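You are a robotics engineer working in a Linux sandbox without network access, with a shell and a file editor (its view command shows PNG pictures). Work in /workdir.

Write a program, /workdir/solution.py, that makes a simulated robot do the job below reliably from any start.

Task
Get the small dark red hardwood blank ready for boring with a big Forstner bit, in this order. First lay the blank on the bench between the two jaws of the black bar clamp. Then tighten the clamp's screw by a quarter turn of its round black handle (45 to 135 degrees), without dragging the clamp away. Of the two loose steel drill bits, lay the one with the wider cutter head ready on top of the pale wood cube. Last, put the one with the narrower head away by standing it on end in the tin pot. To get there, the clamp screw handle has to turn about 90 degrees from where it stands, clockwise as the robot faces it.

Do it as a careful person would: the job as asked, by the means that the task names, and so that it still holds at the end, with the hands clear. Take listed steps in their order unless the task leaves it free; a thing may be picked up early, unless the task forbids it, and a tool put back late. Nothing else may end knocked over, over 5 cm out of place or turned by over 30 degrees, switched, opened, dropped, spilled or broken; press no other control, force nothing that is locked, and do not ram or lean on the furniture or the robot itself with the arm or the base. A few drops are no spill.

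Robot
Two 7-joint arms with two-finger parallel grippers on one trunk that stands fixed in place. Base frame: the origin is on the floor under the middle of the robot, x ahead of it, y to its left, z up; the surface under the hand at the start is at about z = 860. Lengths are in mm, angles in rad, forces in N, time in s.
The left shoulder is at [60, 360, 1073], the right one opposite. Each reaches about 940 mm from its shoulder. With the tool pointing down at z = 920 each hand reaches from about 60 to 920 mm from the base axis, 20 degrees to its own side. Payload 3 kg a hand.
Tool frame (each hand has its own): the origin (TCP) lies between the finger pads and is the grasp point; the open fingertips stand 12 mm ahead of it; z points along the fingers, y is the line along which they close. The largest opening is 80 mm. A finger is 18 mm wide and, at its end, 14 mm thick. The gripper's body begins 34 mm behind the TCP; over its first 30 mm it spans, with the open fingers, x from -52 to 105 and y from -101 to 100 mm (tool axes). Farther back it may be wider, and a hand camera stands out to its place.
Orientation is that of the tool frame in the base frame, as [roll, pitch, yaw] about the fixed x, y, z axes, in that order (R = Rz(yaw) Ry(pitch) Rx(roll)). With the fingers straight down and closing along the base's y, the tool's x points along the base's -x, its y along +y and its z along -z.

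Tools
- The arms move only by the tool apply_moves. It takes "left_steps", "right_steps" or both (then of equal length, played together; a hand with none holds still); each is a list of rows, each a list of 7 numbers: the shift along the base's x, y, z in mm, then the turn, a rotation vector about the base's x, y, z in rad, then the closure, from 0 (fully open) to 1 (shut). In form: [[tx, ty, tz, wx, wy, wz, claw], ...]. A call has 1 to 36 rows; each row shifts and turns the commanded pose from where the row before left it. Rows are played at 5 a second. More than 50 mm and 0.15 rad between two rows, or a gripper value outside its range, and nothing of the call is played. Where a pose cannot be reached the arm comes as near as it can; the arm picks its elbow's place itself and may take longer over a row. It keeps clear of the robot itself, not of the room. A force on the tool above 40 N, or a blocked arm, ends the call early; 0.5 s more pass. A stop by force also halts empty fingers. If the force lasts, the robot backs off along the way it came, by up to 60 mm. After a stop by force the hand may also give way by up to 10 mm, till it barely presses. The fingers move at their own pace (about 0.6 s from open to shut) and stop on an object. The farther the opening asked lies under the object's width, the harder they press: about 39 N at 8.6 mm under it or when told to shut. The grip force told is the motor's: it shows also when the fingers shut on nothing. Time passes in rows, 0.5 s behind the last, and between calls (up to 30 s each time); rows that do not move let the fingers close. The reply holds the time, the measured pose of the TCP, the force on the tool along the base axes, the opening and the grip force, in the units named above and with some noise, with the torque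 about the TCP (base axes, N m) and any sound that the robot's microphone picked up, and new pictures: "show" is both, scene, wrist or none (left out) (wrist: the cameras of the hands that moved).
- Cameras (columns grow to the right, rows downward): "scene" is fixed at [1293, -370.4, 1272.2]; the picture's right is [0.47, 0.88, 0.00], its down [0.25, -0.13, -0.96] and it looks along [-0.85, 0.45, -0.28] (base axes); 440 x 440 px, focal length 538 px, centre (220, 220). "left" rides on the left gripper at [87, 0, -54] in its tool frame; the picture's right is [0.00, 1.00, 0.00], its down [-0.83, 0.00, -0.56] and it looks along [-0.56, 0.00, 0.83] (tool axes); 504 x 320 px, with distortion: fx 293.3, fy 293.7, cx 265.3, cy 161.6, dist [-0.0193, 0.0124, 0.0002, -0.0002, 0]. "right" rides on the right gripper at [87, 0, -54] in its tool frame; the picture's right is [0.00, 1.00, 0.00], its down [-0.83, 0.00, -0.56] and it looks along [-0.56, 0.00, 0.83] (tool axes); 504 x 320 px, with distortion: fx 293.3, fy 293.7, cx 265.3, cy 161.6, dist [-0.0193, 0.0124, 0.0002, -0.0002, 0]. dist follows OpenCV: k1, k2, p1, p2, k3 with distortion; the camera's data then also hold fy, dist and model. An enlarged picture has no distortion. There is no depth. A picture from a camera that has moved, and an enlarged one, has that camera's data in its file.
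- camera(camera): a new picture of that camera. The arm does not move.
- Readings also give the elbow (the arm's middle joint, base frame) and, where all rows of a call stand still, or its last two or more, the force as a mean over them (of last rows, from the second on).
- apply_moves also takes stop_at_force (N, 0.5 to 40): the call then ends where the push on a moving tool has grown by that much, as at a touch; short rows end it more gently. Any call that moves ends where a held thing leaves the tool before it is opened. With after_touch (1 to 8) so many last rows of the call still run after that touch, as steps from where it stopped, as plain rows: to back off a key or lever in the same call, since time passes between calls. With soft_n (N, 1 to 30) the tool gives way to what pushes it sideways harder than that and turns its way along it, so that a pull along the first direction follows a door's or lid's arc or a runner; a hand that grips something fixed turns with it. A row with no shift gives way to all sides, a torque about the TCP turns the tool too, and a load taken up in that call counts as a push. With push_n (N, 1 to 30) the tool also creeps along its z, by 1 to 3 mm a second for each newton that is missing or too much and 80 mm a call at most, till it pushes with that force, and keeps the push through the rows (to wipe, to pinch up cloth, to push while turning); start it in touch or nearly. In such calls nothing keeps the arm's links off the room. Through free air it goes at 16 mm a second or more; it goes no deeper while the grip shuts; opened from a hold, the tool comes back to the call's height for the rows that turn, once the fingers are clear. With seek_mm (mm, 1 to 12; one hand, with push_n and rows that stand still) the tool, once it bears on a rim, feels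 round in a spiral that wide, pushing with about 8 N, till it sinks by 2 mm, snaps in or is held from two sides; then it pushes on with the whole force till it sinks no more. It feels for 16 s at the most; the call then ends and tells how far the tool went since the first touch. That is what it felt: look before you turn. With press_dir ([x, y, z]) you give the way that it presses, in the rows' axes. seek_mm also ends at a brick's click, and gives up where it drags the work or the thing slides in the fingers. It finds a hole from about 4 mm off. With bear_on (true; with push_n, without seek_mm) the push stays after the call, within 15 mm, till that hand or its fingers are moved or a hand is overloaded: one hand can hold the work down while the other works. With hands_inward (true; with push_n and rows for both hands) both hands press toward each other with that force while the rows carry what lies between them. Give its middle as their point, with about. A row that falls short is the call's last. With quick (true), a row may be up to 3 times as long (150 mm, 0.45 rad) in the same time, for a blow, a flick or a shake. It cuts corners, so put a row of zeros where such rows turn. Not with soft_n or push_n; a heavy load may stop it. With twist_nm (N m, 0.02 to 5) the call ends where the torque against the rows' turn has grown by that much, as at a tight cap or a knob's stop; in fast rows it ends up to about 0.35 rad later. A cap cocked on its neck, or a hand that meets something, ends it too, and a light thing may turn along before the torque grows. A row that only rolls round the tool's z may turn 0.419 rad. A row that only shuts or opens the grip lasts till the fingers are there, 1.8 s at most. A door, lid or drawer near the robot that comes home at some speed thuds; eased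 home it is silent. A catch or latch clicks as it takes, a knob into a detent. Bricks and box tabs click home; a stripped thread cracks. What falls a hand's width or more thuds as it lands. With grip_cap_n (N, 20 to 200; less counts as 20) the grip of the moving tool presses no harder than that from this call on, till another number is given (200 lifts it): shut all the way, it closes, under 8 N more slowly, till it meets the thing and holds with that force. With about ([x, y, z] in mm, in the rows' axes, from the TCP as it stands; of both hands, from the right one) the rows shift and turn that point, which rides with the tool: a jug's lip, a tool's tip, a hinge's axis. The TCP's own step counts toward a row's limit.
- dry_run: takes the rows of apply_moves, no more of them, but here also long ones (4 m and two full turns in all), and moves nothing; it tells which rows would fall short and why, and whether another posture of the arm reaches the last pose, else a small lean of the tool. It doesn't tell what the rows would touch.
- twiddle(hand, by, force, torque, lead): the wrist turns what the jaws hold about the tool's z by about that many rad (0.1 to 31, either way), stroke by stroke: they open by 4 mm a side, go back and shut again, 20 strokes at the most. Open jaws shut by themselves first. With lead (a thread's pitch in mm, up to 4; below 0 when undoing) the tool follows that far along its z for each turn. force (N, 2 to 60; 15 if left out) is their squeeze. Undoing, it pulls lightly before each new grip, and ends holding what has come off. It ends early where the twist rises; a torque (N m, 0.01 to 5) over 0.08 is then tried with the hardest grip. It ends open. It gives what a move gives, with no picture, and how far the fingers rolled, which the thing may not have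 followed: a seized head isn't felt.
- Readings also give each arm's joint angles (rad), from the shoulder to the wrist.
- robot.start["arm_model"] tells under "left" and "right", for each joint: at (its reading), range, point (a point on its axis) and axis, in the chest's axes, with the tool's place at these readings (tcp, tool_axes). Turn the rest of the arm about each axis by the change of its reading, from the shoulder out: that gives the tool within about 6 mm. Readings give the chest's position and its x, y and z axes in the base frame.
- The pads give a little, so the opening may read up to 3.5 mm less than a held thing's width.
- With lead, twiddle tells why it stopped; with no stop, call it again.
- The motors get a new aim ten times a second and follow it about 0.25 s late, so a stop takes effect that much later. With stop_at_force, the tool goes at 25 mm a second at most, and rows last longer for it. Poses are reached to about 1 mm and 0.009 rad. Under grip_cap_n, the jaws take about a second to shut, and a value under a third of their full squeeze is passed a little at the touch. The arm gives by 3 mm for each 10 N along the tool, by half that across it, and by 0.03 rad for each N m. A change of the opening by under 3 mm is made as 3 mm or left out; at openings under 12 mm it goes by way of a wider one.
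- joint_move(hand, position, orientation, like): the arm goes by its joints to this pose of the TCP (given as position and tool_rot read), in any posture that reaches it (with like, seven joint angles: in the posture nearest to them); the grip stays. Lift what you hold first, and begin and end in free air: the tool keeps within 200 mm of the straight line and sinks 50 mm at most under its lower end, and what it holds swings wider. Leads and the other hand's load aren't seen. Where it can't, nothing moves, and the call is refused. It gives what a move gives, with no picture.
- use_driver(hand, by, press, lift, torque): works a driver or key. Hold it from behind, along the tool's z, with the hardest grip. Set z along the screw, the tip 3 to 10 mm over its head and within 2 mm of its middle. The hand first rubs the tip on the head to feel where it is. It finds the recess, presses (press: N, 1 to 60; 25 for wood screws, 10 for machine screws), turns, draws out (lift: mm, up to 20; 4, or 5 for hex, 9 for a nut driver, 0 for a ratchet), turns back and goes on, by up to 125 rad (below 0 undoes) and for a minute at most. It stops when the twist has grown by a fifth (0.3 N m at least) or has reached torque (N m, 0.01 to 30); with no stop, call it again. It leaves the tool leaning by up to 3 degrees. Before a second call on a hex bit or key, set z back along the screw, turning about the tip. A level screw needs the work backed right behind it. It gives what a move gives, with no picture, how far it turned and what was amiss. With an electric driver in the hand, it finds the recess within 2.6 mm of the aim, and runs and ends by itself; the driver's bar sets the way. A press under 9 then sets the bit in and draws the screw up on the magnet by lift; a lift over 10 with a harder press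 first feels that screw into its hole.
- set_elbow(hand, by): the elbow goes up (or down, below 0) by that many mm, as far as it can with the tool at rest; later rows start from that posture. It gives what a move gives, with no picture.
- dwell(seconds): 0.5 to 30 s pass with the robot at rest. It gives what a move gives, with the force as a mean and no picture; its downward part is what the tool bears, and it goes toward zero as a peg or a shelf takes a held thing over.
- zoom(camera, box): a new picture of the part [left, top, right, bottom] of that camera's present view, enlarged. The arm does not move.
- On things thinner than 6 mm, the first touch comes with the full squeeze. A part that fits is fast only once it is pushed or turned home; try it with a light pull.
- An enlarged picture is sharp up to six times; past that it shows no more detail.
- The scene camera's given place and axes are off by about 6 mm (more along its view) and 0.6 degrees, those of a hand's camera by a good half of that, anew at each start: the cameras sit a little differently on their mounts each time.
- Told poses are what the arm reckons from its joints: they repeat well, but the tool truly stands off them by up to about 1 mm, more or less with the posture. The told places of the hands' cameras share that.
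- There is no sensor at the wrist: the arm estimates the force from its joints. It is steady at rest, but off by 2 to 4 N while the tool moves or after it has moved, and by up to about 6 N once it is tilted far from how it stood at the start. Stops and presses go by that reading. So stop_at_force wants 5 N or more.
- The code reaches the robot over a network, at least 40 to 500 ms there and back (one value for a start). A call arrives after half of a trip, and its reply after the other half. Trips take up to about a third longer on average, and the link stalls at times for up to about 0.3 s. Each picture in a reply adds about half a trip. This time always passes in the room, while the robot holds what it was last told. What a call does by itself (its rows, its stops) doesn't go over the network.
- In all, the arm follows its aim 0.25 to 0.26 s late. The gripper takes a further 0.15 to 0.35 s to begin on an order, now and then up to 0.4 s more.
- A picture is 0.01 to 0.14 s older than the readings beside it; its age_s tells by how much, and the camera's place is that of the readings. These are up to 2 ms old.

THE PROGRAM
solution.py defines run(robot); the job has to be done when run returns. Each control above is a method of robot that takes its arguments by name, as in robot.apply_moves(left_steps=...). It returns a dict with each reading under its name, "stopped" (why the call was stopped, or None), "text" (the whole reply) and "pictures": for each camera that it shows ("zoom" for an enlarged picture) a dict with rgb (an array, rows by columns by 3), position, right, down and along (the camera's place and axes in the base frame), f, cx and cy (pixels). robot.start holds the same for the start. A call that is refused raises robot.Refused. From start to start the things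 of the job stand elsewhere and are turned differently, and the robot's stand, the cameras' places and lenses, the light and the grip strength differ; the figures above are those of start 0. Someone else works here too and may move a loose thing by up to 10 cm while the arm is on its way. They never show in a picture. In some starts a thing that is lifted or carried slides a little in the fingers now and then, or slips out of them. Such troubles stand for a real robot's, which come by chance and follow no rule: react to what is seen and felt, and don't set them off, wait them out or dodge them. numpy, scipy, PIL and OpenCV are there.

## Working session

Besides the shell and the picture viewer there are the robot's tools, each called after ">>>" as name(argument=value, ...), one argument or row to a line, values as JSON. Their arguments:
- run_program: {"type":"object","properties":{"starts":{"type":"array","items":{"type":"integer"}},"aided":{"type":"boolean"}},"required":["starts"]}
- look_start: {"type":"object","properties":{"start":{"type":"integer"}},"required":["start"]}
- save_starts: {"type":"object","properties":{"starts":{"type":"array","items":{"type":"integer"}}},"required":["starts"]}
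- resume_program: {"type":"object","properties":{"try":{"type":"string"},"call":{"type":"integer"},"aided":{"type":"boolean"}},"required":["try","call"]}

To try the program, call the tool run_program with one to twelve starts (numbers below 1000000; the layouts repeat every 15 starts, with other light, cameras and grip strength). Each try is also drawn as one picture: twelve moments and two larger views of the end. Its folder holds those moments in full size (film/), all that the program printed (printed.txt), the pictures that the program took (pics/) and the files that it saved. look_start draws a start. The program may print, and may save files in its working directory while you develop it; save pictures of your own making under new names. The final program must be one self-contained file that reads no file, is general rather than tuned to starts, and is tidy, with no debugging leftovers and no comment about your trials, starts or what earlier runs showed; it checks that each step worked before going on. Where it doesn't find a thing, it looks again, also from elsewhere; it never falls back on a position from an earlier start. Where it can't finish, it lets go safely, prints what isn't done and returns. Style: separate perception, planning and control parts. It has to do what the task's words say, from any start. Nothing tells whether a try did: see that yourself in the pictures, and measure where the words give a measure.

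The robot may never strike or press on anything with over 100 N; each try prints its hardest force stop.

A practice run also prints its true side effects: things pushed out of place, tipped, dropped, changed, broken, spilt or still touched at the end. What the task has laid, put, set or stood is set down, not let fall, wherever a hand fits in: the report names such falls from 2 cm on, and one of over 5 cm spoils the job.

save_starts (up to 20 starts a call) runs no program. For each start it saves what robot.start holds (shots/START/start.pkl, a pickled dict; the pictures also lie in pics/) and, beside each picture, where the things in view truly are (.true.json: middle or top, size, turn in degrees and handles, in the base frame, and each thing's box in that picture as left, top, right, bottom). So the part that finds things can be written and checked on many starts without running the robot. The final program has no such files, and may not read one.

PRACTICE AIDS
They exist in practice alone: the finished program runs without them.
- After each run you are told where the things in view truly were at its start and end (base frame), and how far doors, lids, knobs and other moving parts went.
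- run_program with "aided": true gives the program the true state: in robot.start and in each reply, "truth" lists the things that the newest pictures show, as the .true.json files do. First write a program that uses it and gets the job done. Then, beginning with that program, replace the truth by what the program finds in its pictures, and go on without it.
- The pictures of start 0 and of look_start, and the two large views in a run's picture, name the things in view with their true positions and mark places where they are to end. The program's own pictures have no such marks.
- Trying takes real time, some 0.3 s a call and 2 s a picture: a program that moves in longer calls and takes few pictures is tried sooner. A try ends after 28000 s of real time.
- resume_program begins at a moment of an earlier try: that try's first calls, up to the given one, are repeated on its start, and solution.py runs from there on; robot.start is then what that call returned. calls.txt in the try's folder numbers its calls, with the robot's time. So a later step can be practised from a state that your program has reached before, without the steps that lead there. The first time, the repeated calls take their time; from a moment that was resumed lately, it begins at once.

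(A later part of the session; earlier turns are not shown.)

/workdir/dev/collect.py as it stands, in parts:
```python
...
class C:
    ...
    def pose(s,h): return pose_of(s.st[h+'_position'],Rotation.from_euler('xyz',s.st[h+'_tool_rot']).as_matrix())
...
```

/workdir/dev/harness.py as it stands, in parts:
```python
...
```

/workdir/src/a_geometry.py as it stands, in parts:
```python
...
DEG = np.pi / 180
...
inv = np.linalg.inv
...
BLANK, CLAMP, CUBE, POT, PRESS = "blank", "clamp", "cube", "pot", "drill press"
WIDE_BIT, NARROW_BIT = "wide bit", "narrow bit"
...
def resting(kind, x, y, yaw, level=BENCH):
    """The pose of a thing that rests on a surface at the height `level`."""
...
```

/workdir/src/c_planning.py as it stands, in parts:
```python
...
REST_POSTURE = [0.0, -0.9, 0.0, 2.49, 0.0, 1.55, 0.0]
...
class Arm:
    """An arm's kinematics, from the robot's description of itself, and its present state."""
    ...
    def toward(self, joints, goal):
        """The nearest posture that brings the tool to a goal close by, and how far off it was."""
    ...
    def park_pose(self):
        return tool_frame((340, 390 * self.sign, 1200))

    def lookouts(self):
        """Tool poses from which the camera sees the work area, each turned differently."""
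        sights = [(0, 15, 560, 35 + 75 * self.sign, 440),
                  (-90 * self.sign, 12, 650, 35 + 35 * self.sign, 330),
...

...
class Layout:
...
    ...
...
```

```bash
                  (180 - 11 * self.sign, 34, 810, 55 + 95 * self.sign, 430)]
        return [aimed(tool_frame(yaw=yaw * DEG, pitch=pitch * DEG), np.array([x, y, BENCH]), away)
                for yaw, pitch, x, y, away in sights]

    def viewpoints(self, point, away, yaw, pitches, load=None, aside=0.0):
        """(cost, tool pose) pairs for a look at `point`, best at this yaw and the first pitch."""
        options = []
        for swivel, (rank, pitch) in itertools.product(np.arange(-5, 7) * 30 * DEG, enumerate(pitches)):
            tool = hover(aimed(tool_frame(yaw=yaw + swivel, pitch=pitch * DEG), point, away, aside), load)
            options.append((self.strain(tool) + 2 * abs(swivel) + rank / 2, tool))
        return workable(options)


PRESS_LOOKOUT = tool_frame((660, 190, 1160), np.pi / 2, -10 * DEG)


class Layout:
    """What is known of the bench: the poses of the things, the drill press and the clutter."""

    def __init__(self):
        self.things = {}
        self.press = None
        self.clutter = np.full(CLUTTER_AREA.shape, 0.3, np.float32)
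        self.failed_grips = []

    def solids(self, skip=()):
        loose = [solid for kind, pose in self.things.items() if kind not in skip for solid in solids_of(kind, pose)]
        return loose + ([] if self.press is None else solids_of(PRESS, self.press))

    def press_gap(self, points, radii=0.0):
        if self.press is None:
            return np.inf
        local = place_points(inv(self.press), points)
        return min((norm(local - np.clip(local, part.min(axis=0), part.max(axis=0)), axis=-1) - radii).min()
                   for part in PRESS_PARTS)

    def gap(self, points, skip=(), radius=0.0):
        """How far balls around these points stay from the loose things that are not skipped."""
        least = 40.0
        for kind, pose in self.things.items():
            near = points[points[:, 2] - radius < pose[2, 3] + HEIGHT[kind] + 40]
            if kind not in skip and len(near):
                local = place_points(inv(pose), near)
                least = min(least, *[(local @ f[:, :3].T + f[:, 3]).max(axis=1).min() - radius for f in FACES[kind]])
        return least

    def hand_gap(self, tool, opening, skip=(), between=None):
        """The room around the hand at this pose; `between` is the thing in its fingers."""
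        fingers = place_points(tool, finger_points(opening))
        body = place_points(tool, BODY_POINTS)
        if fingers[:, 2].min() < BENCH + TIP_GAP - 0.01 or body[:, 2].min() < BENCH + CLUTTER_HEIGHT:
            return 0.0
        return min(self.gap(body, skip), self.gap(fingers, (*skip, between)), self.press_gap(body))

    def clutter_at(self, points):
        pixels = CLUTTER_AREA.pixels(points).reshape(1, -1, 2).astype(np.float32)
        return cv2.remap(self.clutter, pixels, None, cv2.INTER_LINEAR, borderValue=1.0).ravel()

    def pick_cost(self, kind, grasp):
        """A cost for tight room, for clutter under the fingertips and for trying the same again."""
        tool = self.things[kind] @ grasp.pose
        across = np.arange(grasp.width / 2 + 5, grasp.opening / 2 + 17, 2)
        tips = [(x, side * y, FINGERTIP) for x in range(-11, 12, 2) for y in across for side in (1, -1)]
        cluttered = np.sort(self.clutter_at(place_points(tool, tips)))[-30:].mean()
        repeats = sum(distance(tool, failed) < 8 and norm(step_between(tool, failed)[1]) < 0.6
                      for failed in self.failed_grips)
        return crowding(self.hand_gap(tool, grasp.opening, between=kind)) + 5 * cluttered ** 2 + 4 * repeats

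    def rated_way(self, arm, joints, poses):
        """The way through these poses, with a cost for how near the arm comes to things and limits."""
        track = arm.postures(joints, poses)
        if track is None:
            return Way(np.inf, poses[1:], joints)
        centres, tools = map(np.array, zip(*[arm.bulk(posture) for posture in track[::-2]]))
        hand = np.vstack([place_points(tool, ROUGH_HAND) for tool in tools])
        gap = min(self.press_gap(centres, arm.ball_radii) - 5, self.press_gap(hand) - 10,
                  self.gap(centres.reshape(-1, 3), radius=50), centres[..., 2].min() - BENCH - 90)
        spare = min((track - arm.limits[0]).min(), (arm.limits[1] - track).min())
        return Way(crowding(gap) + 20 * max(0, 0.15 - spare), poses[1:], track[-1])

    def way(self, arm, goal, load=None, after=None):
        """The way to a goal from where the arm is, or from the end of the way `after`."""
        start, joints = (after.poses[-1], after.joints) if after else (arm.pose, arm.joints)
        direct = self.rated_way(arm, joints, [start, *arm.route(start, goal, load)])
        if direct.cost < 1:
            return direct
        middle = tool_frame((480, 130 * arm.sign, 1130))
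        detour = self.rated_way(arm, joints, [start, *arm.route(start, middle, load), *arm.route(middle, goal, load)])
        return detour._replace(cost=detour.cost + 0.5) if detour.cost + 0.5 < direct.cost else direct

    def best_way(self, arm, goals, load=None, after=None):
        """The best way to one of these (cost, pose) goals, sorted by cost; None if there is none."""
        best = Way(np.inf, None, None)
        for cost, goal in goals[:12]:
            if cost < best.cost:
                way = self.way(arm, goal, load, after)
                best = min(best, way._replace(cost=way.cost + cost), key=by_cost)
        return best if best.poses else None


def blank_grasps():
    """Across the blank's width, or else end to end."""
    length, width, _ = BLANK_SIZE
    ways = [(yaw, along, width, opening, abs(along) / 10 + (44 - opening) / 12)
            for yaw in (0, np.pi) for along in (0, -12, 12) for opening in (44, 34)]
    ways += [(yaw, 0, length, 74, 3.0) for yaw in (np.pi / 2, -np.pi / 2)]
    for (yaw, along, size, opening, cost), pitch in itertools.product(ways, (0, 15, -12, 30)):
        tool = tool_frame((along, 0, 0), yaw, pitch * DEG)
        tool = shifted(tool, UP * (5 - lowest(tool, finger_points(opening))))
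        yield Grasp(tool, size, opening, cost + abs(pitch) / 20)


def bit_grasps(kind):
    """On the shank, best near the head where the weight is, or else on the head."""
    bit = BITS[kind]
    level = frame(pitch=np.arcsin(resting(kind, 0, 0, 0)[2, 0]))
    spots = [(bit.back + along, 2 * SHANK_RADIUS, 30, (along - 18) / 12) for along in (18, 28, 38)]
    spots.append(((bit.front + bit.back) / 2, 2 * bit.radius, 2 * bit.radius + 18, 2.0))
    for (along, width, opening, cost), yaw, pitch, roll, depth in itertools.product(
            spots, (0, np.pi), (0, 15, 30), (0, 12, -12, 24, -24), (3.5, 6, 8.5)):
        tool = level @ tool_frame((0, 0, 0), yaw, pitch * DEG, roll * DEG)
        yield Grasp(shifted(tool, (along, 0, 0) - depth * tool[:3, 2]), width, opening,
                    cost + pitch / 20 + abs(roll) / 15 + depth / 4)


def upending_grasps():
    """On the narrow bit's head, leaning so far back that the hand can stand the bit up."""
    bit = BITS[NARROW_BIT]
    head = np.array([(bit.front + bit.back) / 2, 0, 0])
    for pitch, roll in itertools.product((34, 28, 40, 22), (0, 5, -5)):
        tool = tool_frame((0, 0, 0), np.pi, pitch * DEG, roll * DEG)
        for depth in np.arange(6, 10, 0.25):
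            grasp = shifted(tool, head - tool[:3, :3] @ (0.5, 0, depth))
            if lowest(resting(NARROW_BIT, 0, 0, 0, 0) @ grasp, finger_points(36)) >= TIP_GAP:
                yield Grasp(grasp, 2 * bit.radius, 36, abs(pitch - 34) / 3 + abs(roll) / 4)
                break


def clamp_places(layout, load):
    """(cost, tool pose) pairs that lay the held blank between the jaws."""
    for quarter, aside in itertools.product(range(4), (0, -8)):
        yield (2.0 * (quarter % 2) + abs(aside) / 8,
               layout.things[CLAMP] @ frame((0, aside, 0), quarter * np.pi / 2) @ inv(load.hold))


def cube_places(layout, load):
    """The same for laying the held wide bit along a diagonal of the cube's top."""
    for quarter in range(4):
        yaw = (quarter + 0.5) * np.pi / 2
        bit = resting(WIDE_BIT, 4 * np.cos(yaw), 4 * np.sin(yaw), yaw, CUBE_HEIGHT)
        yield 0.0, layout.things[CUBE] @ bit @ inv(load.hold)


def pot_places(layout, load):
    """The same with the held narrow bit upright and the fingertips in the pot's mouth."""
    for yaw in np.arange(0, 2 * np.pi, 7.5 * DEG):
        tool = frame(yaw=yaw, pitch=np.pi / 2) @ inv(load.hold)
        lean = np.arccos(-tool[2, 2])
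        over_rim = 9 * np.sin(lean) - 11.5 * np.cos(lean) + 2
        yield 0.0, pose_of(layout.things[POT][:3, 3] + UP * (POT_HEIGHT + over_rim), tool[:3, :3])


def free_places(layout, load):
    """The same for laying the held thing on the emptiest parts of the bench."""
    spots = Patch((700, 60, BENCH), 200, 25.0).points().reshape(-1, 3)
    around = Patch((0, 0, 0), 65, 5.0).points().reshape(-1, 3)
    costs = [(20 * layout.clutter_at(spot + around).mean() + crowding(layout.gap(spot + around)), spot)
             for spot in spots]
    for (cost, spot), yaw in itertools.product(workable(costs)[:3], np.arange(8) * np.pi / 4):
        yield cost, resting(load.kind, *spot[:2], yaw) @ inv(load.hold)


def handy_places(arms, layout, load):
    """Free places for the narrow bit from which one of the arms can take it to the pot."""
    grasp = next(upending_grasps())
    upended = Load(NARROW_BIT, inv(grasp.pose), grasp.width)
    able = [arm for arm in arms if place_options(layout, arm, ERRANDS[NARROW_BIT], upended)]
    for cost, place in free_places(layout, load):
        tool = place @ load.hold @ grasp.pose
        room = crowding(layout.hand_gap(tool, grasp.opening, (NARROW_BIT,)))
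        yield cost + 2 * (room + min((arm.strain(tool) for arm in able), default=np.inf)), place


# To carry a thing to one of `places(layout, load)`, which are on or in the target.
Errand = namedtuple("Errand", "kind target grasps places")
ERRANDS = {BLANK: Errand(BLANK, CLAMP, list(blank_grasps()), clamp_places),
           WIDE_BIT: Errand(WIDE_BIT, CUBE, list(bit_grasps(WIDE_BIT)), cube_places),
           NARROW_BIT: Errand(NARROW_BIT, POT, list(upending_grasps()), pot_places)}


def place_options(layout, arm, errand, load):
    """The (cost, tool pose) pairs at which this arm can put its load, best first."""
    skip = (errand.kind, POT) if errand.target == POT else (errand.kind,)
    options = workable((cost + arm.strain(place) + arm.strain(hover(place)) / 2, place)
                       for cost, place in errand.places(layout, load))
    return workable((cost + crowding(layout.hand_gap(place, load.width + LET_GO, skip)), place)
                    for cost, place in options)


def best_plan(layout, arms, errand):
    """The arm, the grasp and the place that suit an errand best, or None."""
    pose = layout.things[errand.kind]
    grasps = workable((grasp.cost + layout.pick_cost(errand.kind, grasp), grasp) for grasp in errand.grasps)
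    best = Plan(np.inf, None, None, None)
    for arm in arms:
        for cost, grasp in workable((cost + arm.strain(pose @ grasp.pose), grasp) for cost, grasp in grasps)[:8]:
            load = Load(errand.kind, inv(grasp.pose), grasp.width)
            places = place_options(layout, arm, errand, load) if cost < best.cost else []
            if not places or cost + places[0][0] >= best.cost:
                continue
            pick = layout.way(arm, pose @ grasp.pose)
            carry = np.isfinite(pick.cost) and layout.best_way(arm, places[::1 + len(places) // 12], load, pick)
            if carry and cost + pick.cost + carry.cost < best.cost:
                best = Plan(cost + pick.cost + carry.cost, arm, grasp, carry.poses[-1])
    return best if best.arm else None


def handle_pose(clamp, grip, roll):
    """The tool astride the clamp's handle, turned as `grip` and rolled about the screw's axis."""
    tool = clamp @ frame((HANDLE_GRIP_X, 0, SCREW_HEIGHT), roll=roll) @ grip
    return shifted(tool, -8 * tool[:3, 2])


def handle_grips(layout, arms):
    """(cost, arm, grip) for working the handle, best first."""
    options = []
    for arm, yaw, pitch in itertools.product(arms, (0, np.pi), (0, 12 * DEG)):
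        grip = tool_frame(yaw=yaw, pitch=pitch)
        ends = [handle_pose(layout.things[CLAMP], grip, roll) for roll in (-STROKE, STROKE)]
        cost = yaw / 3 + 5 * pitch + sum(
            arm.strain(tool) + crowding(layout.hand_gap(tool, HANDLE_OPENING, between=CLAMP)) for tool in ends)
        if np.isfinite(cost):
            options.append((cost + layout.way(arm, ends[0]).cost, arm, grip))
    return workable(options)


def has_arrived(layout, errand):
    """Whether the thing is known to be where the errand takes it."""
    if not {errand.kind, errand.target} <= layout.things.keys():
        return False
    x, y, z = place_points(inv(layout.things[errand.target]), layout.things[errand.kind][:3, 3])
    if errand.target == CLAMP:
        return abs(x) < 28 and abs(y) < 22
    return np.hypot(x, y) < 25 and z > HEIGHT[errand.target] / 2
E
cat > src/d_control.py <<'E'


# ======================================================================================
# Control
# ======================================================================================

MOST_ROWS = 36
MOST_SETBACKS, MOST_STAGES, MOST_STROKES = 14, 70, 10
QUARTER_TURN, ENOUGH_TURN = 90 * DEG, 78 * DEG
FEELING_FORCE, SETTING_FORCE = 10, 8


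class Setback(Exception):
    """Something went otherwise than planned, and the stage can be tried again."""


class Hand:
    """Drives one arm with its gripper and its camera."""

    def __init__(self, robot, side, layout):
        self.robot, self.side, self.layout = robot, side, layout
        self.arm = Arm(side, robot.start)
        self.mount = np.eye(4)
        self.opening = self.width = FULL_OPENING
        self.load = None
        self.parked = False

    def command(self, rows):
        closure = 1 - self.opening / FULL_OPENING
        return {f"{self.side}_steps": [[*map(float, row), closure] for row in rows]}

    def rows_to(self, poses, length, angle):
        return [row for start, end in zip([self.arm.pose, *poses], poses) for row in strides(start, end, length, angle)]

    def note(self, reply):
        """Take over the readings of a reply; tell why the call was stopped, if it was."""
        self.arm.note(reply)
        self.width = reply[f"{self.side}_width"]
        if self.load and self.width < self.load.width - 6:
            kind, self.load = self.load.kind, None
            raise Setback(f"the {kind} has slipped out of the fingers")
        return reply["stopped"]

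    def follow(self, poses, stride=40, **options):
        """Move through these poses; tell why the arm was stopped, if it was."""
        self.parked = False
        rows = self.rows_to(poses, stride, 0.13)
        for first in range(0, len(rows), MOST_ROWS):
            stopped = self.note(self.robot.apply_moves(**self.command(rows[first:first + MOST_ROWS]), **options))
            if stopped:
                return stopped
        return None

    def move(self, poses, stride=40):
        """Move through free air."""
        stopped = self.follow(poses, stride)
        if stopped or norm(step_between(self.arm.pose, poses[-1])[0]) > 8:
            raise Setback(f"the {self.side} arm fell short: {stopped or 'out of reach'}")

    def travel(self, goal):
        way = self.layout.way(self.arm, goal, self.load)
        if not np.isfinite(way.cost):
            raise Setback(f"the {self.side} arm has no clear way")
        self.move(way.poses)

    def feel_down(self, goal, force):
        """Go down to `goal`; tell how far above it something was touched, or None."""
        if self.follow([goal], 8, stop_at_force=force):
            return self.arm.pose[2, 3] - goal[2, 3]
        return None

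    def grip(self, opening):
        self.opening = opening
        self.note(self.robot.apply_moves(**self.command([np.zeros(6)] * 2)))

    def seize(self, tool, width, opening):
        """Come down around a thing of this width from above, and shut the fingers on it."""
        self.opening = opening
        self.travel(hover(tool))
        touched = self.feel_down(tool, FEELING_FORCE)
        if touched is not None:
            if touched > 4:
                raise Setback("the fingers met something on their way down")
            self.follow([shifted(self.arm.pose, 1.5 * UP)])
        self.grip(0)
        if not width - 5 < self.width < width + 3:
            found = self.width
            self.grip(opening)
            raise Setback(f"the fingers shut to {found:.0f} mm instead of {width:.0f} mm")

    def set_down(self, place):
        """Lower the load until it rests at about this place."""
        touched = self.feel_down(shifted(place, -8 * UP), SETTING_FORCE)
        if touched is None or touched > 26:
            raise Setback(f"the {self.load.kind} did not come to rest at the height of its place")

    def release(self):
        load, self.load = self.load, None
        self.grip(load.width + LET_GO)
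        self.move([shifted(self.arm.pose, 30 * UP)], 10)

    def withdraw(self):
        """Rise clear of the things, with the load if there still is one."""
        self.grip(self.opening if self.load else min(FULL_OPENING, max(self.opening, self.width + LET_GO)))
        self.follow([hover(self.arm.pose, self.load)], 20)

    def park(self):
        """Go out of the way, and into the rest posture, from which the arm's ways are planned."""
        if self.parked:
            return
        pose = self.arm.park_pose()
        self.move(self.layout.way(self.arm, pose, self.load).poses)
        if np.abs(self.arm.joints - REST_POSTURE).max() > 0.2:
            orientation = Rotation.from_matrix(pose[:3, :3]).as_euler("xyz")
            self.note(self.robot.joint_move(hand=self.side, position=pose[:3, 3].tolist(),
                                            orientation=orientation.tolist(), like=REST_POSTURE))
        self.parked = True

    def look(self):
        picture = self.robot.camera(camera=self.side)["pictures"][self.side]
        solids = finger_shape(self.width) + (solids_of(*self.load[:2]) if self.load else [])
        return View(picture, self.mount, [place_points(self.arm.pose, solid) for solid in solids])

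    def way_to_look(self, point, away, yaw, pitches, aside=0.0):
        options = self.arm.viewpoints(point, away, yaw, pitches, self.load, aside)
        return self.layout.best_way(self.arm, options, self.load)

    def look_at(self, *sight):
        way = self.way_to_look(*sight)
        if way is None:
            raise Setback(f"the {self.side} hand can't get a view")
        self.move(way.poses)
        return self.look()


class Job:
    """Works through the task's steps, always taking the first one that is not seen to be done."""

    def __init__(self, robot):
        self.robot = robot
        self.layout = Layout()
        self.hands = {side: Hand(robot, side, self.layout) for side in ("right", "left")}
        self.last_known = {}        # where each thing was last seen, held or put
        self.errand = None          # what the load is being carried for
        self.turned = 0.0           # of the handle
        self.stroke = 0.0           # the hand's roll on the handle since the studs were last seen
        self.studs = None           # their angle then
        self.surveyed = self.inspected = False

    # The order of the work

    def remaining(self):
        """The steps that are not done: (wording, the things needed, the stage that does it)."""
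        def transfer(wording, kind):
            errand = ERRANDS[kind]
            return has_arrived(self.layout, errand), wording, (errand.target, kind), partial(self.fetch, errand)

        steps = [transfer("lay the blank between the jaws", BLANK),
                 (self.turned > ENOUGH_TURN, "turn the clamp's handle", (CLAMP,), self.tighten),
                 transfer("lay the wide bit on the cube", WIDE_BIT),
                 transfer("stand the narrow bit in the pot", NARROW_BIT)]
        return [step[1:] for step in steps if not step[0]]

    def next_stage(self):
        if not self.surveyed:
            return self.survey
        if self.carrier():
            return self.deliver
        for _, needed, stage in self.remaining()[:1]:
            missing = [kind for kind in needed if kind not in self.layout.things]
            return partial(self.seek, missing[0]) if missing else stage
        return None if self.inspected else self.inspect

    def work(self):
        setbacks, shaken = 0, False
        for _ in range(MOST_STAGES):
            try:
                stage = self.recover if shaken else self.next_stage()
                shaken = False
                if stage is None:
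                    return
                stage()
            except (Setback, self.robot.Refused) as setback:
                print(f"Setback: {setback}.")
                setbacks, shaken = setbacks + 1, True
                if setbacks > MOST_SETBACKS:
                    return

    def recover(self):
        self.robot.dwell(seconds=2)
        for hand in self.hands.values():
            if not hand.parked:
                if self.errand and not hand.load and self.errand.kind not in self.layout.things:
                    self.last_known[self.errand.kind] = resting(self.errand.kind, *hand.arm.pose[:2, 3], 0)
                    self.errand = None
                hand.withdraw()

    def inspect(self):
        """Have the earlier steps looked at again, now that the last one is done."""
        self.inspected = True
        for kind in (CLAMP, BLANK, WIDE_BIT):
            self.forget(kind)

    def finish(self):
        """Put down what is still held, and take the hands out of the way."""
        for hand in self.hands.values():
            for _ in range(3):
                try:
                    if not hand.parked:
                        hand.withdraw()
                    if hand.load:
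                        self.put(hand, Errand(hand.load.kind, None, [], free_places))
                    hand.park()
                    break
                except (Setback, self.robot.Refused) as setback:
                    print(f"Setback: {setback}.")

    # The hands

    def carrier(self):
        return next((hand for hand in self.hands.values() if hand.load), None)

    def use(self, hand=None):
        """Park the other hand, or both."""
        for other in sorted(self.hands.values(), key=lambda other: other.side):
            if other is not hand:
                other.park()
        return hand

    def arms(self):
        return [hand.arm for hand in self.hands.values()]

    # Keeping track of the things

    def remember(self, kind, pose):
        self.layout.things[kind] = self.last_known[kind] = pose

    def forget(self, kind):
        self.layout.things.pop(kind, None)

    def recognise(self, views, kind, reach, level=BENCH):
        """Look for a thing in the views, within `reach` of its last known place."""
        expected = self.last_known.get(kind)
        centre = np.array([*(WORK_AREA.centre if expected is None else expected[:3, 3])[:2], level])
        others = self.layout.solids(skip=(kind, CUBE) if level > BENCH else (kind,))
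        pose = find([view.without(others) for view in views], kind, centre, reach, expected)
        if pose is not None:
            self.remember(kind, pose)
        return pose is not None

    def recognise_anywhere(self, views, kind, reach):
        """The same, but a bit that was last known near its target is first sought on or in that."""
        target = ERRANDS[kind].target if kind in BITS else None
        if {kind, target} <= self.last_known.keys() and distance(self.last_known[kind], self.last_known[target]) < 70:
            if self.recognise(views, target, reach):
                pose = self.layout.things[target]
                if target == CUBE and self.recognise(views, kind, 50, BENCH + CUBE_HEIGHT):
                    return True
                if target == POT and detail_in_pot(views[-1], pose) > 30:
                    self.remember(kind, pose @ frame((0, 0, POT_HEIGHT / 2 + 1), pitch=np.pi / 2))
                    return True
        return self.recognise(views, kind, reach)

    def confirm(self, view, kind):
        """Bring a thing's pose up to date from a view that should show it."""
        if not self.recognise([view], kind, 130):
            self.forget(kind)
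            raise Setback(f"the {kind} is not where it was")

    def chart_clutter(self, views):
        known = self.layout.solids()
        clutter, seen = clutter_in([view.without(known) for view in views])
        self.layout.clutter = np.where(seen > 0, clutter, self.layout.clutter).astype(np.float32)

    def survey(self):
        """Look over the whole bench with both cameras, and find all the things."""
        views = []
        for hand in self.hands.values():
            self.use(hand)
            own = []
            for lookout in ([PRESS_LOOKOUT] if hand.side == "left" else []) + hand.arm.lookouts()[::-hand.arm.sign]:
                way = self.layout.way(hand.arm, lookout, hand.load)
                if np.isfinite(way.cost):
                    hand.move(way.poses)
                    own.append(hand.look())
                    if lookout is PRESS_LOOKOUT and self.layout.press is None:
                        self.layout.press = find_press(own[-1])
            if not self.surveyed:
                hand.mount = fitted_mount(own)
                for view in own:
                    view.camera = view.told @ hand.mount
            views += own
        self.surveyed = True
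        for kind in (CLAMP, CUBE, POT, BLANK, WIDE_BIT, NARROW_BIT):
            settled = kind in BITS and has_arrived(self.layout, ERRANDS[kind])
            carried = self.carrier() and self.carrier().load.kind == kind
            if not settled and not carried and not self.recognise(views, kind, 400):
                self.forget(kind)
        self.chart_clutter(views)

    def overlook(self, point, away, swivel):
        """A view from straight above a point, by the hand that has the easier way there."""
        ways = []
        for hand in self.hands.values():
            way = hand.way_to_look(point, away, hand.arm.swing_and_yaw(hand.arm.pose)[1] + swivel, (34, 24, 44))
            if way:
                ways.append((way.cost + 3 * hand.parked, hand, way))
        if not ways:
            raise Setback("neither hand can get a view")
        _, hand, way = min(ways, key=by_cost)
        self.use(hand)
        if not hand.load:
            hand.opening = FULL_OPENING
        hand.move(way.poses)
        return hand.look()

    def seek(self, kind):
        """Look for a thing at its last known place, then around it from other sides, then everywhere."""
        views = []
        if kind in self.last_known:
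            point = self.last_known[kind][:3, 3] + (UP * HEIGHT[kind] if kind in (CUBE, POT) else 0)
            for away, swivel, reach in ((330 if kind == CLAMP else 230, 0, 130), (380, 1.5, 220), (380, 1.5, 220)):
                views.append(self.overlook(point, away, swivel))
                if self.recognise_anywhere(views, kind, reach):
                    return
        self.survey()
        if kind not in self.layout.things:
            raise Setback(f"the {kind} is nowhere to be seen")

    # Carrying

    def fetch(self, errand):
        """Pick a thing up in a way that lets the hand put it where it belongs."""
        kind = errand.kind
        self.use()
        plan = best_plan(self.layout, self.arms(), errand)
        if plan is None and kind == NARROW_BIT:
            errand = Errand(kind, None, list(bit_grasps(kind)), partial(handy_places, self.arms()))
            plan = best_plan(self.layout, self.arms(), errand)
        if plan is None:
            self.surveyed = False
            raise Setback(f"there is no room to take the {kind} to its place")
        hand = self.hands[plan.arm.side]
        for _ in range(3):
            before = self.layout.things[kind]
            tool = before @ plan.grasp.pose
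            pitch = np.degrees(np.arcsin(tool[2, 0]))
            view = hand.look_at(before[:3, 3], 180, yaw_of(tool @ FINGERS_DOWN), (pitch, 20))
            self.confirm(view, kind)
            self.chart_clutter([view])
            plan = best_plan(self.layout, [hand.arm], errand)
            if plan is None:
                raise Setback(f"there is no room to take the {kind} as it lies now")
            if distance(self.layout.things[kind], before) < 15:
                break
        grasp, tool = plan.grasp, self.layout.things[kind] @ plan.grasp.pose
        self.forget(kind)
        try:
            hand.seize(tool, grasp.width, grasp.opening)
        except Setback:
            self.layout.failed_grips.append(tool)
            raise
        hand.load, self.errand = Load(kind, inv(grasp.pose), grasp.width), errand
        hand.move([hover(hand.arm.pose, hand.load)], 25)

    def way_to_place(self, hand, errand):
        way = self.layout.best_way(hand.arm, place_options(self.layout, hand.arm, errand, hand.load), hand.load)
        if way is None:
            raise Setback(f"there is no clear way to the place of the {errand.kind}")
        return way

    def deliver(self):
        """Look at the target once more, and put the load there."""
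        hand, errand = self.carrier(), self.errand
        target = errand.target
        if target and target not in self.layout.things:
            self.seek(target)
            return
        self.use(hand)
        if target:
            place, before = self.way_to_place(hand, errand).poses[-1], self.layout.things[target]
            if target == POT:
                sight = 220, np.arctan2(place[1, 2], place[0, 2]), (-5, -15, -25, -35), 65
            else:
                sight = 230 if target == CLAMP else 200, yaw_of(place @ FINGERS_DOWN), (np.degrees(np.arcsin(place[2, 0])), 15)
            self.confirm(hand.look_at(before[:3, 3] + UP * HEIGHT[target] * (target != CLAMP), *sight), target)
            if distance(self.layout.things[target], before) > 15:
                return
        self.put(hand, errand)

    def put(self, hand, errand):
        way = self.way_to_place(hand, errand)
        place = way.poses[-1]
        hand.move(way.poses[:-1])
        try:
            if errand.target == POT:
                self.lower_into_pot(hand, place)
            else:
                hand.set_down(place)
        except Setback:
            self.forget(errand.target)
            raise
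        self.last_known[errand.kind], self.errand = place @ hand.load.hold, None
        hand.release()

    def lower_into_pot(self, hand, place):
        """Dip the bit's end in, see that the pot is around it, and go down as far as the hand can."""
        touched = hand.feel_down(shifted(place, 65 * UP), SETTING_FORCE)
        if touched is not None or rim_offset(hand.look(), self.layout.things[POT]) > 10:
            raise Setback("the bit's end is not in the pot's mouth")
        touched = hand.feel_down(place, SETTING_FORCE)
        if touched is not None and touched > 8:
            raise Setback("the bit met something on its way into the pot")

    # The handle

    def tighten(self):
        """Turn the handle stroke by stroke, and read from its studs how far it has come."""
        self.use()
        grips = handle_grips(self.layout, self.arms())
        if not grips:
            self.surveyed = False
            raise Setback("there is no room to grip the handle")
        _, arm, grip = grips[0]
        hand, clamp = self.hands[arm.side], None
        hand.opening = HANDLE_OPENING
        for _ in range(MOST_STROKES):
            seen = self.layout.things[CLAMP] if clamp is None else clamp
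            view = hand.look_at(place_points(seen, (np.mean(HANDLE_STUDS_X), 0, SCREW_HEIGHT)), 215,
                                yaw_of(seen @ grip @ FINGERS_DOWN), (0, 15))
            self.confirm(view, CLAMP)
            if distance(self.layout.things[CLAMP], seen) > 15:
                self.forget(BLANK)
                return
            self.read_studs(view)
            if self.turned > ENOUGH_TURN:
                return
            middles = [handle_pose(pose, grip, 0) for pose in (seen, self.layout.things[CLAMP])]
            if clamp is None or distance(*middles) > 4:
                clamp = self.layout.things[CLAMP]
            half = min(STROKE, (QUARTER_TURN - self.turned) / 2)
            hand.seize(handle_pose(clamp, grip, -half), 2 * HANDLE_RADIUS, HANDLE_OPENING)
            self.stroke += 2 * half
            hand.move([handle_pose(clamp, grip, roll) for roll in np.linspace(-half, half, 6)[1:]])
            hand.grip(HANDLE_OPENING)
        raise Setback("the handle does not follow the fingers")

    def read_studs(self, view):
        """Add what the handle has turned by; where the studs don't tell, the hand's roll does."""
        angle, clarity = stud_angle(view, self.layout.things[CLAMP])
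        change = self.stroke
        if clarity < 0.45:
            angle = None if self.studs is None else self.studs + change
        elif self.studs is not None:
            change += wrapped(angle - self.studs - change, np.pi / 2)
        self.turned, self.studs, self.stroke = self.turned + change, angle, 0.0


def run(robot):
    job = Job(robot)
    job.work()
    job.finish()
    undone = [wording for wording, _, _ in job.remaining()]
    print(f"Not done, or not seen to be done: {'; '.join(undone)}." if undone else "The job is done.")
E
sed -i 's/from functools import lru_cache/from functools import lru_cache, partial\nfrom operator import itemgetter/' src/a_geometry.py
cat > dev/harness.py <<'E'


# ---- development harness
import pickle, time as _time, traceback
_NAMES={BLANK:'red hardwood blank',CLAMP:'clamp jaws',CUBE:'marked block top',POT:'tin pot',WIDE_BIT:'35 mm Forstner bit',NARROW_BIT:'20 mm Forstner bit'}
_D=dict(shots=[],log=[],T={},tag='',t=0,job=None,lines=[])
def _say(*a,loud=False):
    line='%3.0f '%_D['t']+' '.join(str(x) for x in a); _D['lines'].append(line)
    if loud: print(line)
class _Robot:
    def __init__(s,r): s._r=r; s.start=r.start; s.Refused=r.Refused
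    def __getattr__(s,n):
        def call(**k):
            r=getattr(s._r,n)(**k); _D['t']=r.get('time',_D['t'])
            for t in r.get('truth',[]):
                if t['name'] in _NAMES.values() and t['name'] in _D['T']:
                    o=_D['T'][t['name']]; d=np.subtract(t.get('centre',t.get('top')),o.get('centre',o.get('top')))
                    if norm(d)>4 and t['name'] in (_NAMES[CLAMP],_NAMES[CUBE],_NAMES[POT]): _say('TRUTH moved',t['name'],d,loud=True)
                _D['T'][t['name']]=t
            if n=='camera': _D['pic']=list(r['pictures'].values())[0]; _D['seen']=[t['name'] for t in r.get('truth',[])]
            else:
                _D['log'].append((n,k,{a:b for a,b in r.items() if a not in('pictures','truth')}))
                if r.get('stopped'): _say('stop',r['stopped'][:90],loud='as much as was asked' not in r['stopped'])
                for w in ('leant','thud','click','sound','slid'):
                    if w in r['text']: i=r['text'].index(w); _say('TEXT',repr(r['text'][max(0,i-40):i+50]),loud=True); break
            return r
        return call
def _wrap(cls,name,before=None,after=None):
    f=getattr(cls,name)
    def g(s,*a,**k):
        if before: before(s,*a)
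        r=f(s,*a,**k)
        if after: after(s,r,*a)
        return r
    setattr(cls,name,g)
def _stage(n):
    def b(s,*a):
        _D['tag']=n+' '+(str(a[0].kind if isinstance(a[0],Errand) else a[0]) if a and not isinstance(a[0],Hand) else s.errand.kind if s.errand else ''); _say('STAGE',_D['tag'])
    return b
for _n in ('survey','seek','fetch','deliver','tighten','recover','inspect','finish','put'): _wrap(Job,_n,_stage(_n))
def _looked(h,v):
    _D['shots'].append(dict(tag=_D['tag'],hand=h.side,pic=_D['pic'],truth=dict(_D['T']),seen=_D['seen'],tool=h.arm.pose,q=h.arm.joints,width=h.width,held=h.load and h.load.kind,hold=h.load and h.load.hold,things=dict(h.layout.things),mount=h.mount,time=_D['t']))
    _say('shot',len(_D['shots'])-1,h.side,h.arm.pose[:3,3].round(),np.round(h.arm.joints,1))
    if h.load and _NAMES[h.load.kind] in _D['seen']:
        t=_D['T'][_NAMES[h.load.kind]]; P=h.arm.pose@h.load.hold; d=place_points(inv(P),t['centre'])-(0,0,10.5*(h.load.kind==BLANK))
        _say('  in hand',h.load.kind,d.round(1),'tilt',t['tilt'],'width',h.width,loud=norm(d)>4.5)
_wrap(Hand,'look',after=_looked)
def _rem(s,r,kind,pose):
    t=_D['T'].get(_NAMES[kind]); e=''
    if t: d=pose[:2,3]-t.get('centre',t.get('top'))[:2]; e=d.round(1)
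    _say('  found',kind,pose[:3,3].round(),round(yaw_of(pose)/DEG),'err',e,loud=bool(t) and norm(d)>6 and pose[2,0]>-.9)
_wrap(Job,'remember',after=_rem)
_wrap(Job,'read_studs',after=lambda s,r,v:_say('  turned %.0f'%(s.turned/DEG),'clarity %.2f'%stud_angle(v,s.layout.things[CLAMP])[1],_D['T'].get('clamp screw handle',{}).get('now')))
_wrap(Job,'survey',after=lambda s,r:_say('  press',None if s.layout.press is None else (s.layout.press[:2,3].round(),round(yaw_of(s.layout.press)/DEG)),_D['T'].get('Forstner bit',{}).get('centre'),loud=s.layout.press is None))
_wrap(Hand,'seize',after=lambda s,r,*a:_say('  seized',s.width))
_wrap(Hand,'feel_down',after=lambda s,r,*a:_say('  touched',r and round(r,1)))
def _fn(name,fmt):
    f=globals()[name]
    def g(*a,**k):
        t=_time.process_time(); r=f(*a,**k); _say('   ',name,fmt(r,*a),'%.1fs'%(_time.process_time()-t)); return r
    globals()[name]=g
_fn('rated',lambda r,v,k,*a:'%s %.2f %s'%(k,r[0],r[1][:2,3].round()))
_fn('rim_offset',lambda r,*a:round(r,1)); _fn('detail_in_pot',lambda r,*a:round(r))
_fn('best_plan',lambda r,*a:r and '%s cost %.1f %s %s w%d o%d'%(r.arm.side,r.cost,r.grasp.pose[:3,3].round(),r.grasp.pose[:3,2].round(2),r.grasp.width,r.grasp.opening))
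_run=run
_print=print
def print(*a):
    if str(a[0]).startswith(('Setback','Not','The')): _D['lines'].append('%3.0f '%_D['t']+a[0]); _print('%3.0f'%_D['t'],*a)
    else: _print(*a)
def run(robot):
    try: _run(_Robot(robot))
    finally:
        open('trace.txt','w').write('\n'.join(_D['lines'])+'\n')
        pickle.dump(dict(shots=_D['shots'],log=_D['log'],start={k:v for k,v in robot.start.items() if k!='pictures'}),open('shots.pkl','wb'))
E
cat > build.sh <<'E'
#!/bin/sh
cd /workdir
cat src/a_geometry.py src/b_perception.py src/c_planning.py src/d_control.py > solution.py
[ "$1" = dev ] && cat dev/harness.py >> solution.py
python3 -c "exec(open('solution.py').read())" && wc -l solution.py
E
chmod +x build.sh; ./build.sh dev; python3 -m pyflakes solution.py 2>&1 | head
```

```text
1611 solution.py
python3.13: No module named pyflakes
```

```bash
cd /workdir; sed -i 's/hand.arm.lookouts()\[::-hand.arm.sign\]/hand.arm.lookouts()/' src/d_control.py
cat > dev/plantest.py <<'E'
import json,time,sys,pickle
exec(''.join(open('src/'+f).read() for f in ('a_geometry.py','b_perception.py','c_planning.py')))
NAMES={BLANK:'red hardwood blank',CLAMP:'clamp jaws',CUBE:'marked block top',POT:'tin pot',WIDE_BIT:'35 mm Forstner bit',NARROW_BIT:'20 mm Forstner bit'}
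def setup(s):
    T={t['name']:t for c in ['scene','left','right'] for t in json.load(open(f'shots/{s}/pics/000_{c}.true.json'))['things']}
    st=pickle.load(open(f'shots/{s}/start.pkl','rb')); L=Layout(); L.clutter[:]=0
    for k,n in NAMES.items():
        t=T[n]; c=t.get('centre',t.get('top')); y={CLAMP:t['yaw']+180,WIDE_BIT:-30,NARROW_BIT:-13.5}.get(k,t['yaw'])*DEG
        L.things[k]=resting(k,c[0],c[1],y)
    tb=[t for n,t in T.items() if 'table' in n]
    c=tb[0].get('centre',tb[0].get('top')) if tb else None
    L.press=resting(PRESS,c[0]+1,c[1]-133,np.pi/2) if tb else None
    arms=[Arm(h,st) for h in ('right','left')]
    for a in arms:
        q=np.array(REST_POSTURE)
        for _ in range(30): q,_=a.toward(q,a.park_pose())
        a.joints,a.pose=q,a.park_pose()
    return L,arms
if __name__=='__main__':
  for s in range(int(sys.argv[1]),15,2):
    L,arms=setup(s); out=[]
    if s==0: print([a.joints.round(2) for a in arms])
    w=None; o=[]
    for P in [PRESS_LOOKOUT]+arms[1].lookouts(): w=L.way(arms[1],P,None,w); o.append('%.1f'%w.cost)
    w=None
    for P in arms[0].lookouts(): w=L.way(arms[0],P,None,w); o.append('%.1f'%w.cost)
    out.append(('nopress ' if L.press is None else '')+' '.join(o))
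    for kind,e in ERRANDS.items():
        t=time.time(); p=best_plan(L,arms,e); t=time.time()-t
        if not p: out.append(kind+' NONE'); continue
        out.append('%s c%.1f %s %s w%d %.1fs'%(p.arm.side[0],p.cost,p.grasp.pose[:3,3].round().astype(int),p.grasp.pose[:2,2].round(1),p.grasp.width,t))
        if kind==BLANK: out.append(str([(a[1].side[0],round(float(a[0]),1)) for a in handle_grips(L,arms)[:1]]))
        L.things[kind]=p.place@inv(p.grasp.pose)
    print(s,' | '.join(out),flush=True)
E
(python3 dev/plantest.py 0 > /tmp/o0 2>&1 & python3 dev/plantest.py 1 > /tmp/o1 2>&1; wait; cat /tmp/o0 /tmp/o1)
```

```text
[array([-0.02, -0.89, -0.05,  2.49, -0.04,  1.54, -0.06]), array([-0.02, -0.89, -0.05,  2.49, -0.04,  1.54, -0.06])]
0 nopress 1.5 1.0 0.0 0.0 0.0 0.0 0.0 | l c-0.3 [ 0  0 17] [0. 0.] w22 0.7s | [('l', -0.4)] | r c6.9 [-42   0   7] [ 0.6 -0. ] w35 1.1s | r c2.5 [-44   0   6] [ 0.6 -0. ] w20 0.3s
2 1.5 1.0 0.0 0.0 0.0 0.0 0.0 | l c1.6 [-12   0  19] [-0.2  0. ] w22 0.4s | [('l', -0.4)] | l c5.6 [-40   0   8] [ 0.4 -0. ] w35 1.3s | l c1.7 [-44   0   6] [ 0.6 -0. ] w20 0.5s
4 1.5 1.0 0.0 0.0 0.0 0.0 0.0 | r c-0.1 [ 0  0 17] [0. 0.] w22 0.5s | [('l', -0.3)] | r c6.8 [-42   0   7] [ 0.6 -0. ] w35 1.2s | l c1.8 [-44   0   6] [ 0.6 -0. ] w20 0.4s
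6 nopress 1.5 1.0 0.0 0.0 0.0 0.0 0.0 | r c1.7 [-12   0  19] [0.2 0. ] w22 0.5s | [('l', -0.4)] | r c6.9 [-42   0   7] [ 0.6 -0. ] w35 1.1s | l c1.7 [-44   0   6] [ 0.6 -0. ] w20 0.6s
8 1.5 1.0 0.0 0.0 0.0 0.0 0.0 | l c-0.2 [ 0  0 17] [0. 0.] w22 0.6s | [('l', -0.4)] | r c4.6 [-37   0   6] [0.2 0. ] w35 1.4s | l c-0.2 [-44   0   6] [ 0.6 -0. ] w20 0.5s
10 nopress 1.5 1.0 0.0 0.0 0.0 0.0 0.0 | r c-0.1 [ 0  0 17] [0. 0.] w22 0.5s | [('l', -0.4)] | r c6.8 [-42   0   7] [ 0.6 -0. ] w35 1.2s | l c1.7 [-44   0   6] [ 0.6 -0. ] w20 0.7s
12 1.5 1.0 0.0 0.0 0.0 0.0 0.0 | l c-0.2 [ 0  0 17] [0. 0.] w22 0.7s | [('l', -0.4)] | r c6.8 [-42   0   7] [ 0.6 -0. ] w35 1.4s | l c-0.2 [-44   0   6] [ 0.6 -0. ] w20 0.6s
14 nopress 1.5 1.0 0.0 0.0 0.0 0.0 0.0 | l c-0.2 [ 0  0 17] [0. 0.] w22 0.6s | [('l', -0.3)] | r c5.6 [-40   0   8] [ 0.4 -0. ] w35 1.0s | l c1.8 [-44   0   6] [ 0.6 -0. ] w20 0.4s
1 1.5 1.0 0.0 0.0 0.0 0.0 0.0 | l c-0.2 [ 0  0 17] [0. 0.] w22 0.7s | [('l', -0.4)] | r c6.9 [-42   0   7] [ 0.6 -0. ] w35 1.1s | l c1.8 [-44   0   6] [ 0.6 -0. ] w20 0.6s
3 1.5 1.0 0.0 0.0 0.0 0.0 0.0 | r c1.0 [ 0  0 19] [0.2 0. ] w22 0.5s | [('l', -0.3)] | r c6.9 [-42   0   7] [ 0.6 -0. ] w35 1.1s | l c1.8 [-44   0   6] [ 0.6 -0. ] w20 0.4s
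5 1.5 1.0 0.0 0.0 0.0 0.0 0.0 | l c-0.3 [ 0  0 17] [0. 0.] w22 0.9s | [('l', -0.4)] | r c6.9 [-42   0   7] [ 0.6 -0. ] w35 1.4s | l c-0.2 [-44   0   6] [ 0.6 -0. ] w20 0.5s
7 nopress 1.5 1.0 0.0 0.0 0.0 0.0 0.0 | r c4.7 [12  0 17] [0. 0.] w22 1.3s | [('l', -0.4)] | r c8.4 [-13   2   8] [ 0.2 -0.2] w10 1.1s | r c4.3 [-44   0   6] [ 0.6 -0. ] w20 0.4s
9 nopress 1.5 1.0 0.0 0.0 0.0 0.0 0.0 | l c-0.1 [ 0  0 17] [0. 0.] w22 0.8s | [('l', -0.3)] | r c5.1 [-37   0   6] [0.2 0. ] w35 1.2s | l c1.8 [-44   0   6] [ 0.6 -0. ] w20 0.6s
11 1.5 1.0 0.0 0.0 0.0 0.0 0.0 | l c4.8 [ 0  0 19] [0.2 0. ] w22 1.4s | [('l', -0.4)] | r c5.5 [-40   0   8] [ 0.4 -0. ] w35 1.1s | l c1.7 [-44   0   6] [ 0.6 -0. ] w20 0.6s
13 1.5 1.0 0.0 0.0 0.0 0.0 0.0 | l c-0.1 [ 0  0 17] [0. 0.] w22 0.8s | [('l', -0.3)] | r c6.9 [-42   0   7] [ 0.6 -0. ] w35 1.5s | l c1.8 [-44   0   6] [ 0.6 -0. ] w20 0.6s
```

```bash
cd /workdir; sed -i 's/PRESS_LOOKOUT = tool_frame((660, 190, 1160), np.pi \/ 2, -10 \* DEG)/PRESS_LOOKOUT = tool_frame((630, 190, 1160), 78 * DEG, -10 * DEG)/' src/c_planning.py; ./build.sh dev
```

```text
1611 solution.py
```

>>> run_program(
  starts=[34],
  aided=true,
)

```text
start 34: the program ran to its end; ended at 281 s after 108 calls; force stops 0; side effects: none; picture: runs/012_start34/film.png
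truly, at the start (base frame, mm): red hardwood blank middle [655.0, -47.0, 870.0], turned -14.0 degrees; clamp jaws top [635.0, 86.0, 859.0], turned 180.0 degrees; clamp screw handle middle [477.0, 84.0, 874.0], turned to 0.0 degrees (shut 0.0, open 2880.0); 35 mm Forstner bit middle [558.0, -42.0, 872.0], turned -90.0 degrees; marked block top top [515.0, -156.0, 925.0], turned -118.0 degrees; 20 mm Forstner bit middle [763.0, -11.0, 868.0], turned -90.0 degrees; tin pot middle [927.0, 235.0, 910.0], turned 21.0 degrees; drill press power switch middle [669.0, 446.0, 1338.0], turned to -14.0 degrees (shut -14.0, open 14.0); speed dial middle [697.0, 439.0, 1284.0], turned to -55.0 degrees (shut -55.0, open 55.0); drill press lamp switch middle [711.0, 446.0, 1342.0], turned to -14.0 degrees (shut -14.0, open 14.0); marked wood block middle [515.0, -156.0, 893.0], turned -118.0 degrees; drill quill middle [690.0, 500.0, 1274.0], slid to -0.0 (shut 0.0, open 60.0); Forstner bit middle [690.0, 500.0, 1179.0], turned to 0.0 degrees (shut 0.0, open 360.0); orange marker cap middle [656.0, -173.0, 866.0], turned -169.0 degrees; green marker middle [568.0, -257.0, 866.0], turned -118.0 degrees; opener plate middle [627.0, -207.0, 861.0], turned -70.0 degrees
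truly, at the end (base frame, mm): red hardwood blank middle [635.0, 83.0, 870.0], turned 179.0 degrees; clamp jaws top [634.0, 89.0, 859.0], turned -180.0 degrees; clamp screw handle middle [478.0, 85.0, 874.0], turned to 90.4 degrees (shut 0.0, open 2880.0); 35 mm Forstner bit middle [519.0, -156.0, 937.0], turned -43.0 degrees; marked block top top [515.0, -156.0, 925.0], turned -118.0 degrees; 20 mm Forstner bit middle [934.0, 233.0, 909.0], turned 158.0 degrees; tin pot middle [927.0, 235.0, 910.0], turned 21.0 degrees; drill press power switch middle [669.0, 446.0, 1338.0], turned to -14.0 degrees (shut -14.0, open 14.0); Forstner bit middle [690.0, 500.0, 1179.0], turned to 0.0 degrees (shut 0.0, open 360.0); speed dial middle [697.0, 439.0, 1284.0], turned to -55.0 degrees (shut -55.0, open 55.0); drill quill middle [690.0, 500.0, 1274.0], slid to -0.0 (shut 0.0, open 60.0); sanding block middle [515.0, 470.0, 875.0], turned -84.0 degrees; table crank middle [593.0, 635.0, 1017.0], turned to -0.0 degrees (shut -180.0, open 2700.0); drill press lamp switch middle [711.0, 446.0, 1342.0], turned to -14.0 degrees (shut -14.0, open 14.0); drill table middle [689.0, 507.0, 1000.0], slid to -0.0 (shut -4.0, open 60.0); marked wood block middle [515.0, -156.0, 893.0], turned -118.0 degrees
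truly, parts that move: clamp screw handle turns from 0 (shut) to 2880 (open) degrees: 0 at the start, 0 to 90.4 on the way, 90.4 at the end; drill press power switch turns from -14 (shut) to 14 (open) degrees: -14 at the start, -14 to -14 on the way, -14 at the end; speed dial turns from -55 (shut) to 55 (open) degrees: -55 at the start, -55 to -55 on the way, -55 at the end; drill press lamp switch turns from -14 (shut) to 14 (open) degrees: -14 at the start, -14 to -14 on the way, -14 at the end; drill quill slides from 0 (shut) to 60 (open) mm: -0 at the start, -0 to -0 on the way, -0 at the end; Forstner bit turns from 0 (shut) to 360 (open) degrees: 0 at the start, 0 to 0 on the way, 0 at the end; swivel pad slides from -1 (shut) to 25 (open) mm: 0 at the start, 0 to 0.8 on the way, 0.8 at the end; clamp release tab turns from 0 (shut) to 7 (open) degrees: -0 at the start, -0 to -0 on the way, -0 at the end
122   found clamp [635.  80. 860.] -1 err [-0.4 -6. ]
137   found clamp [632.  80. 860.] -2 err [-0.7 -7.6]
151   found clamp [633.  81. 860.] -2 err [-0.9 -7.1]
165   found clamp [635.  82. 860.] -1 err [ 0.6 -6.7]
178   found clamp [636.  82. 860.] -1 err [ 1.5 -6.6]
281 The job is done.
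```

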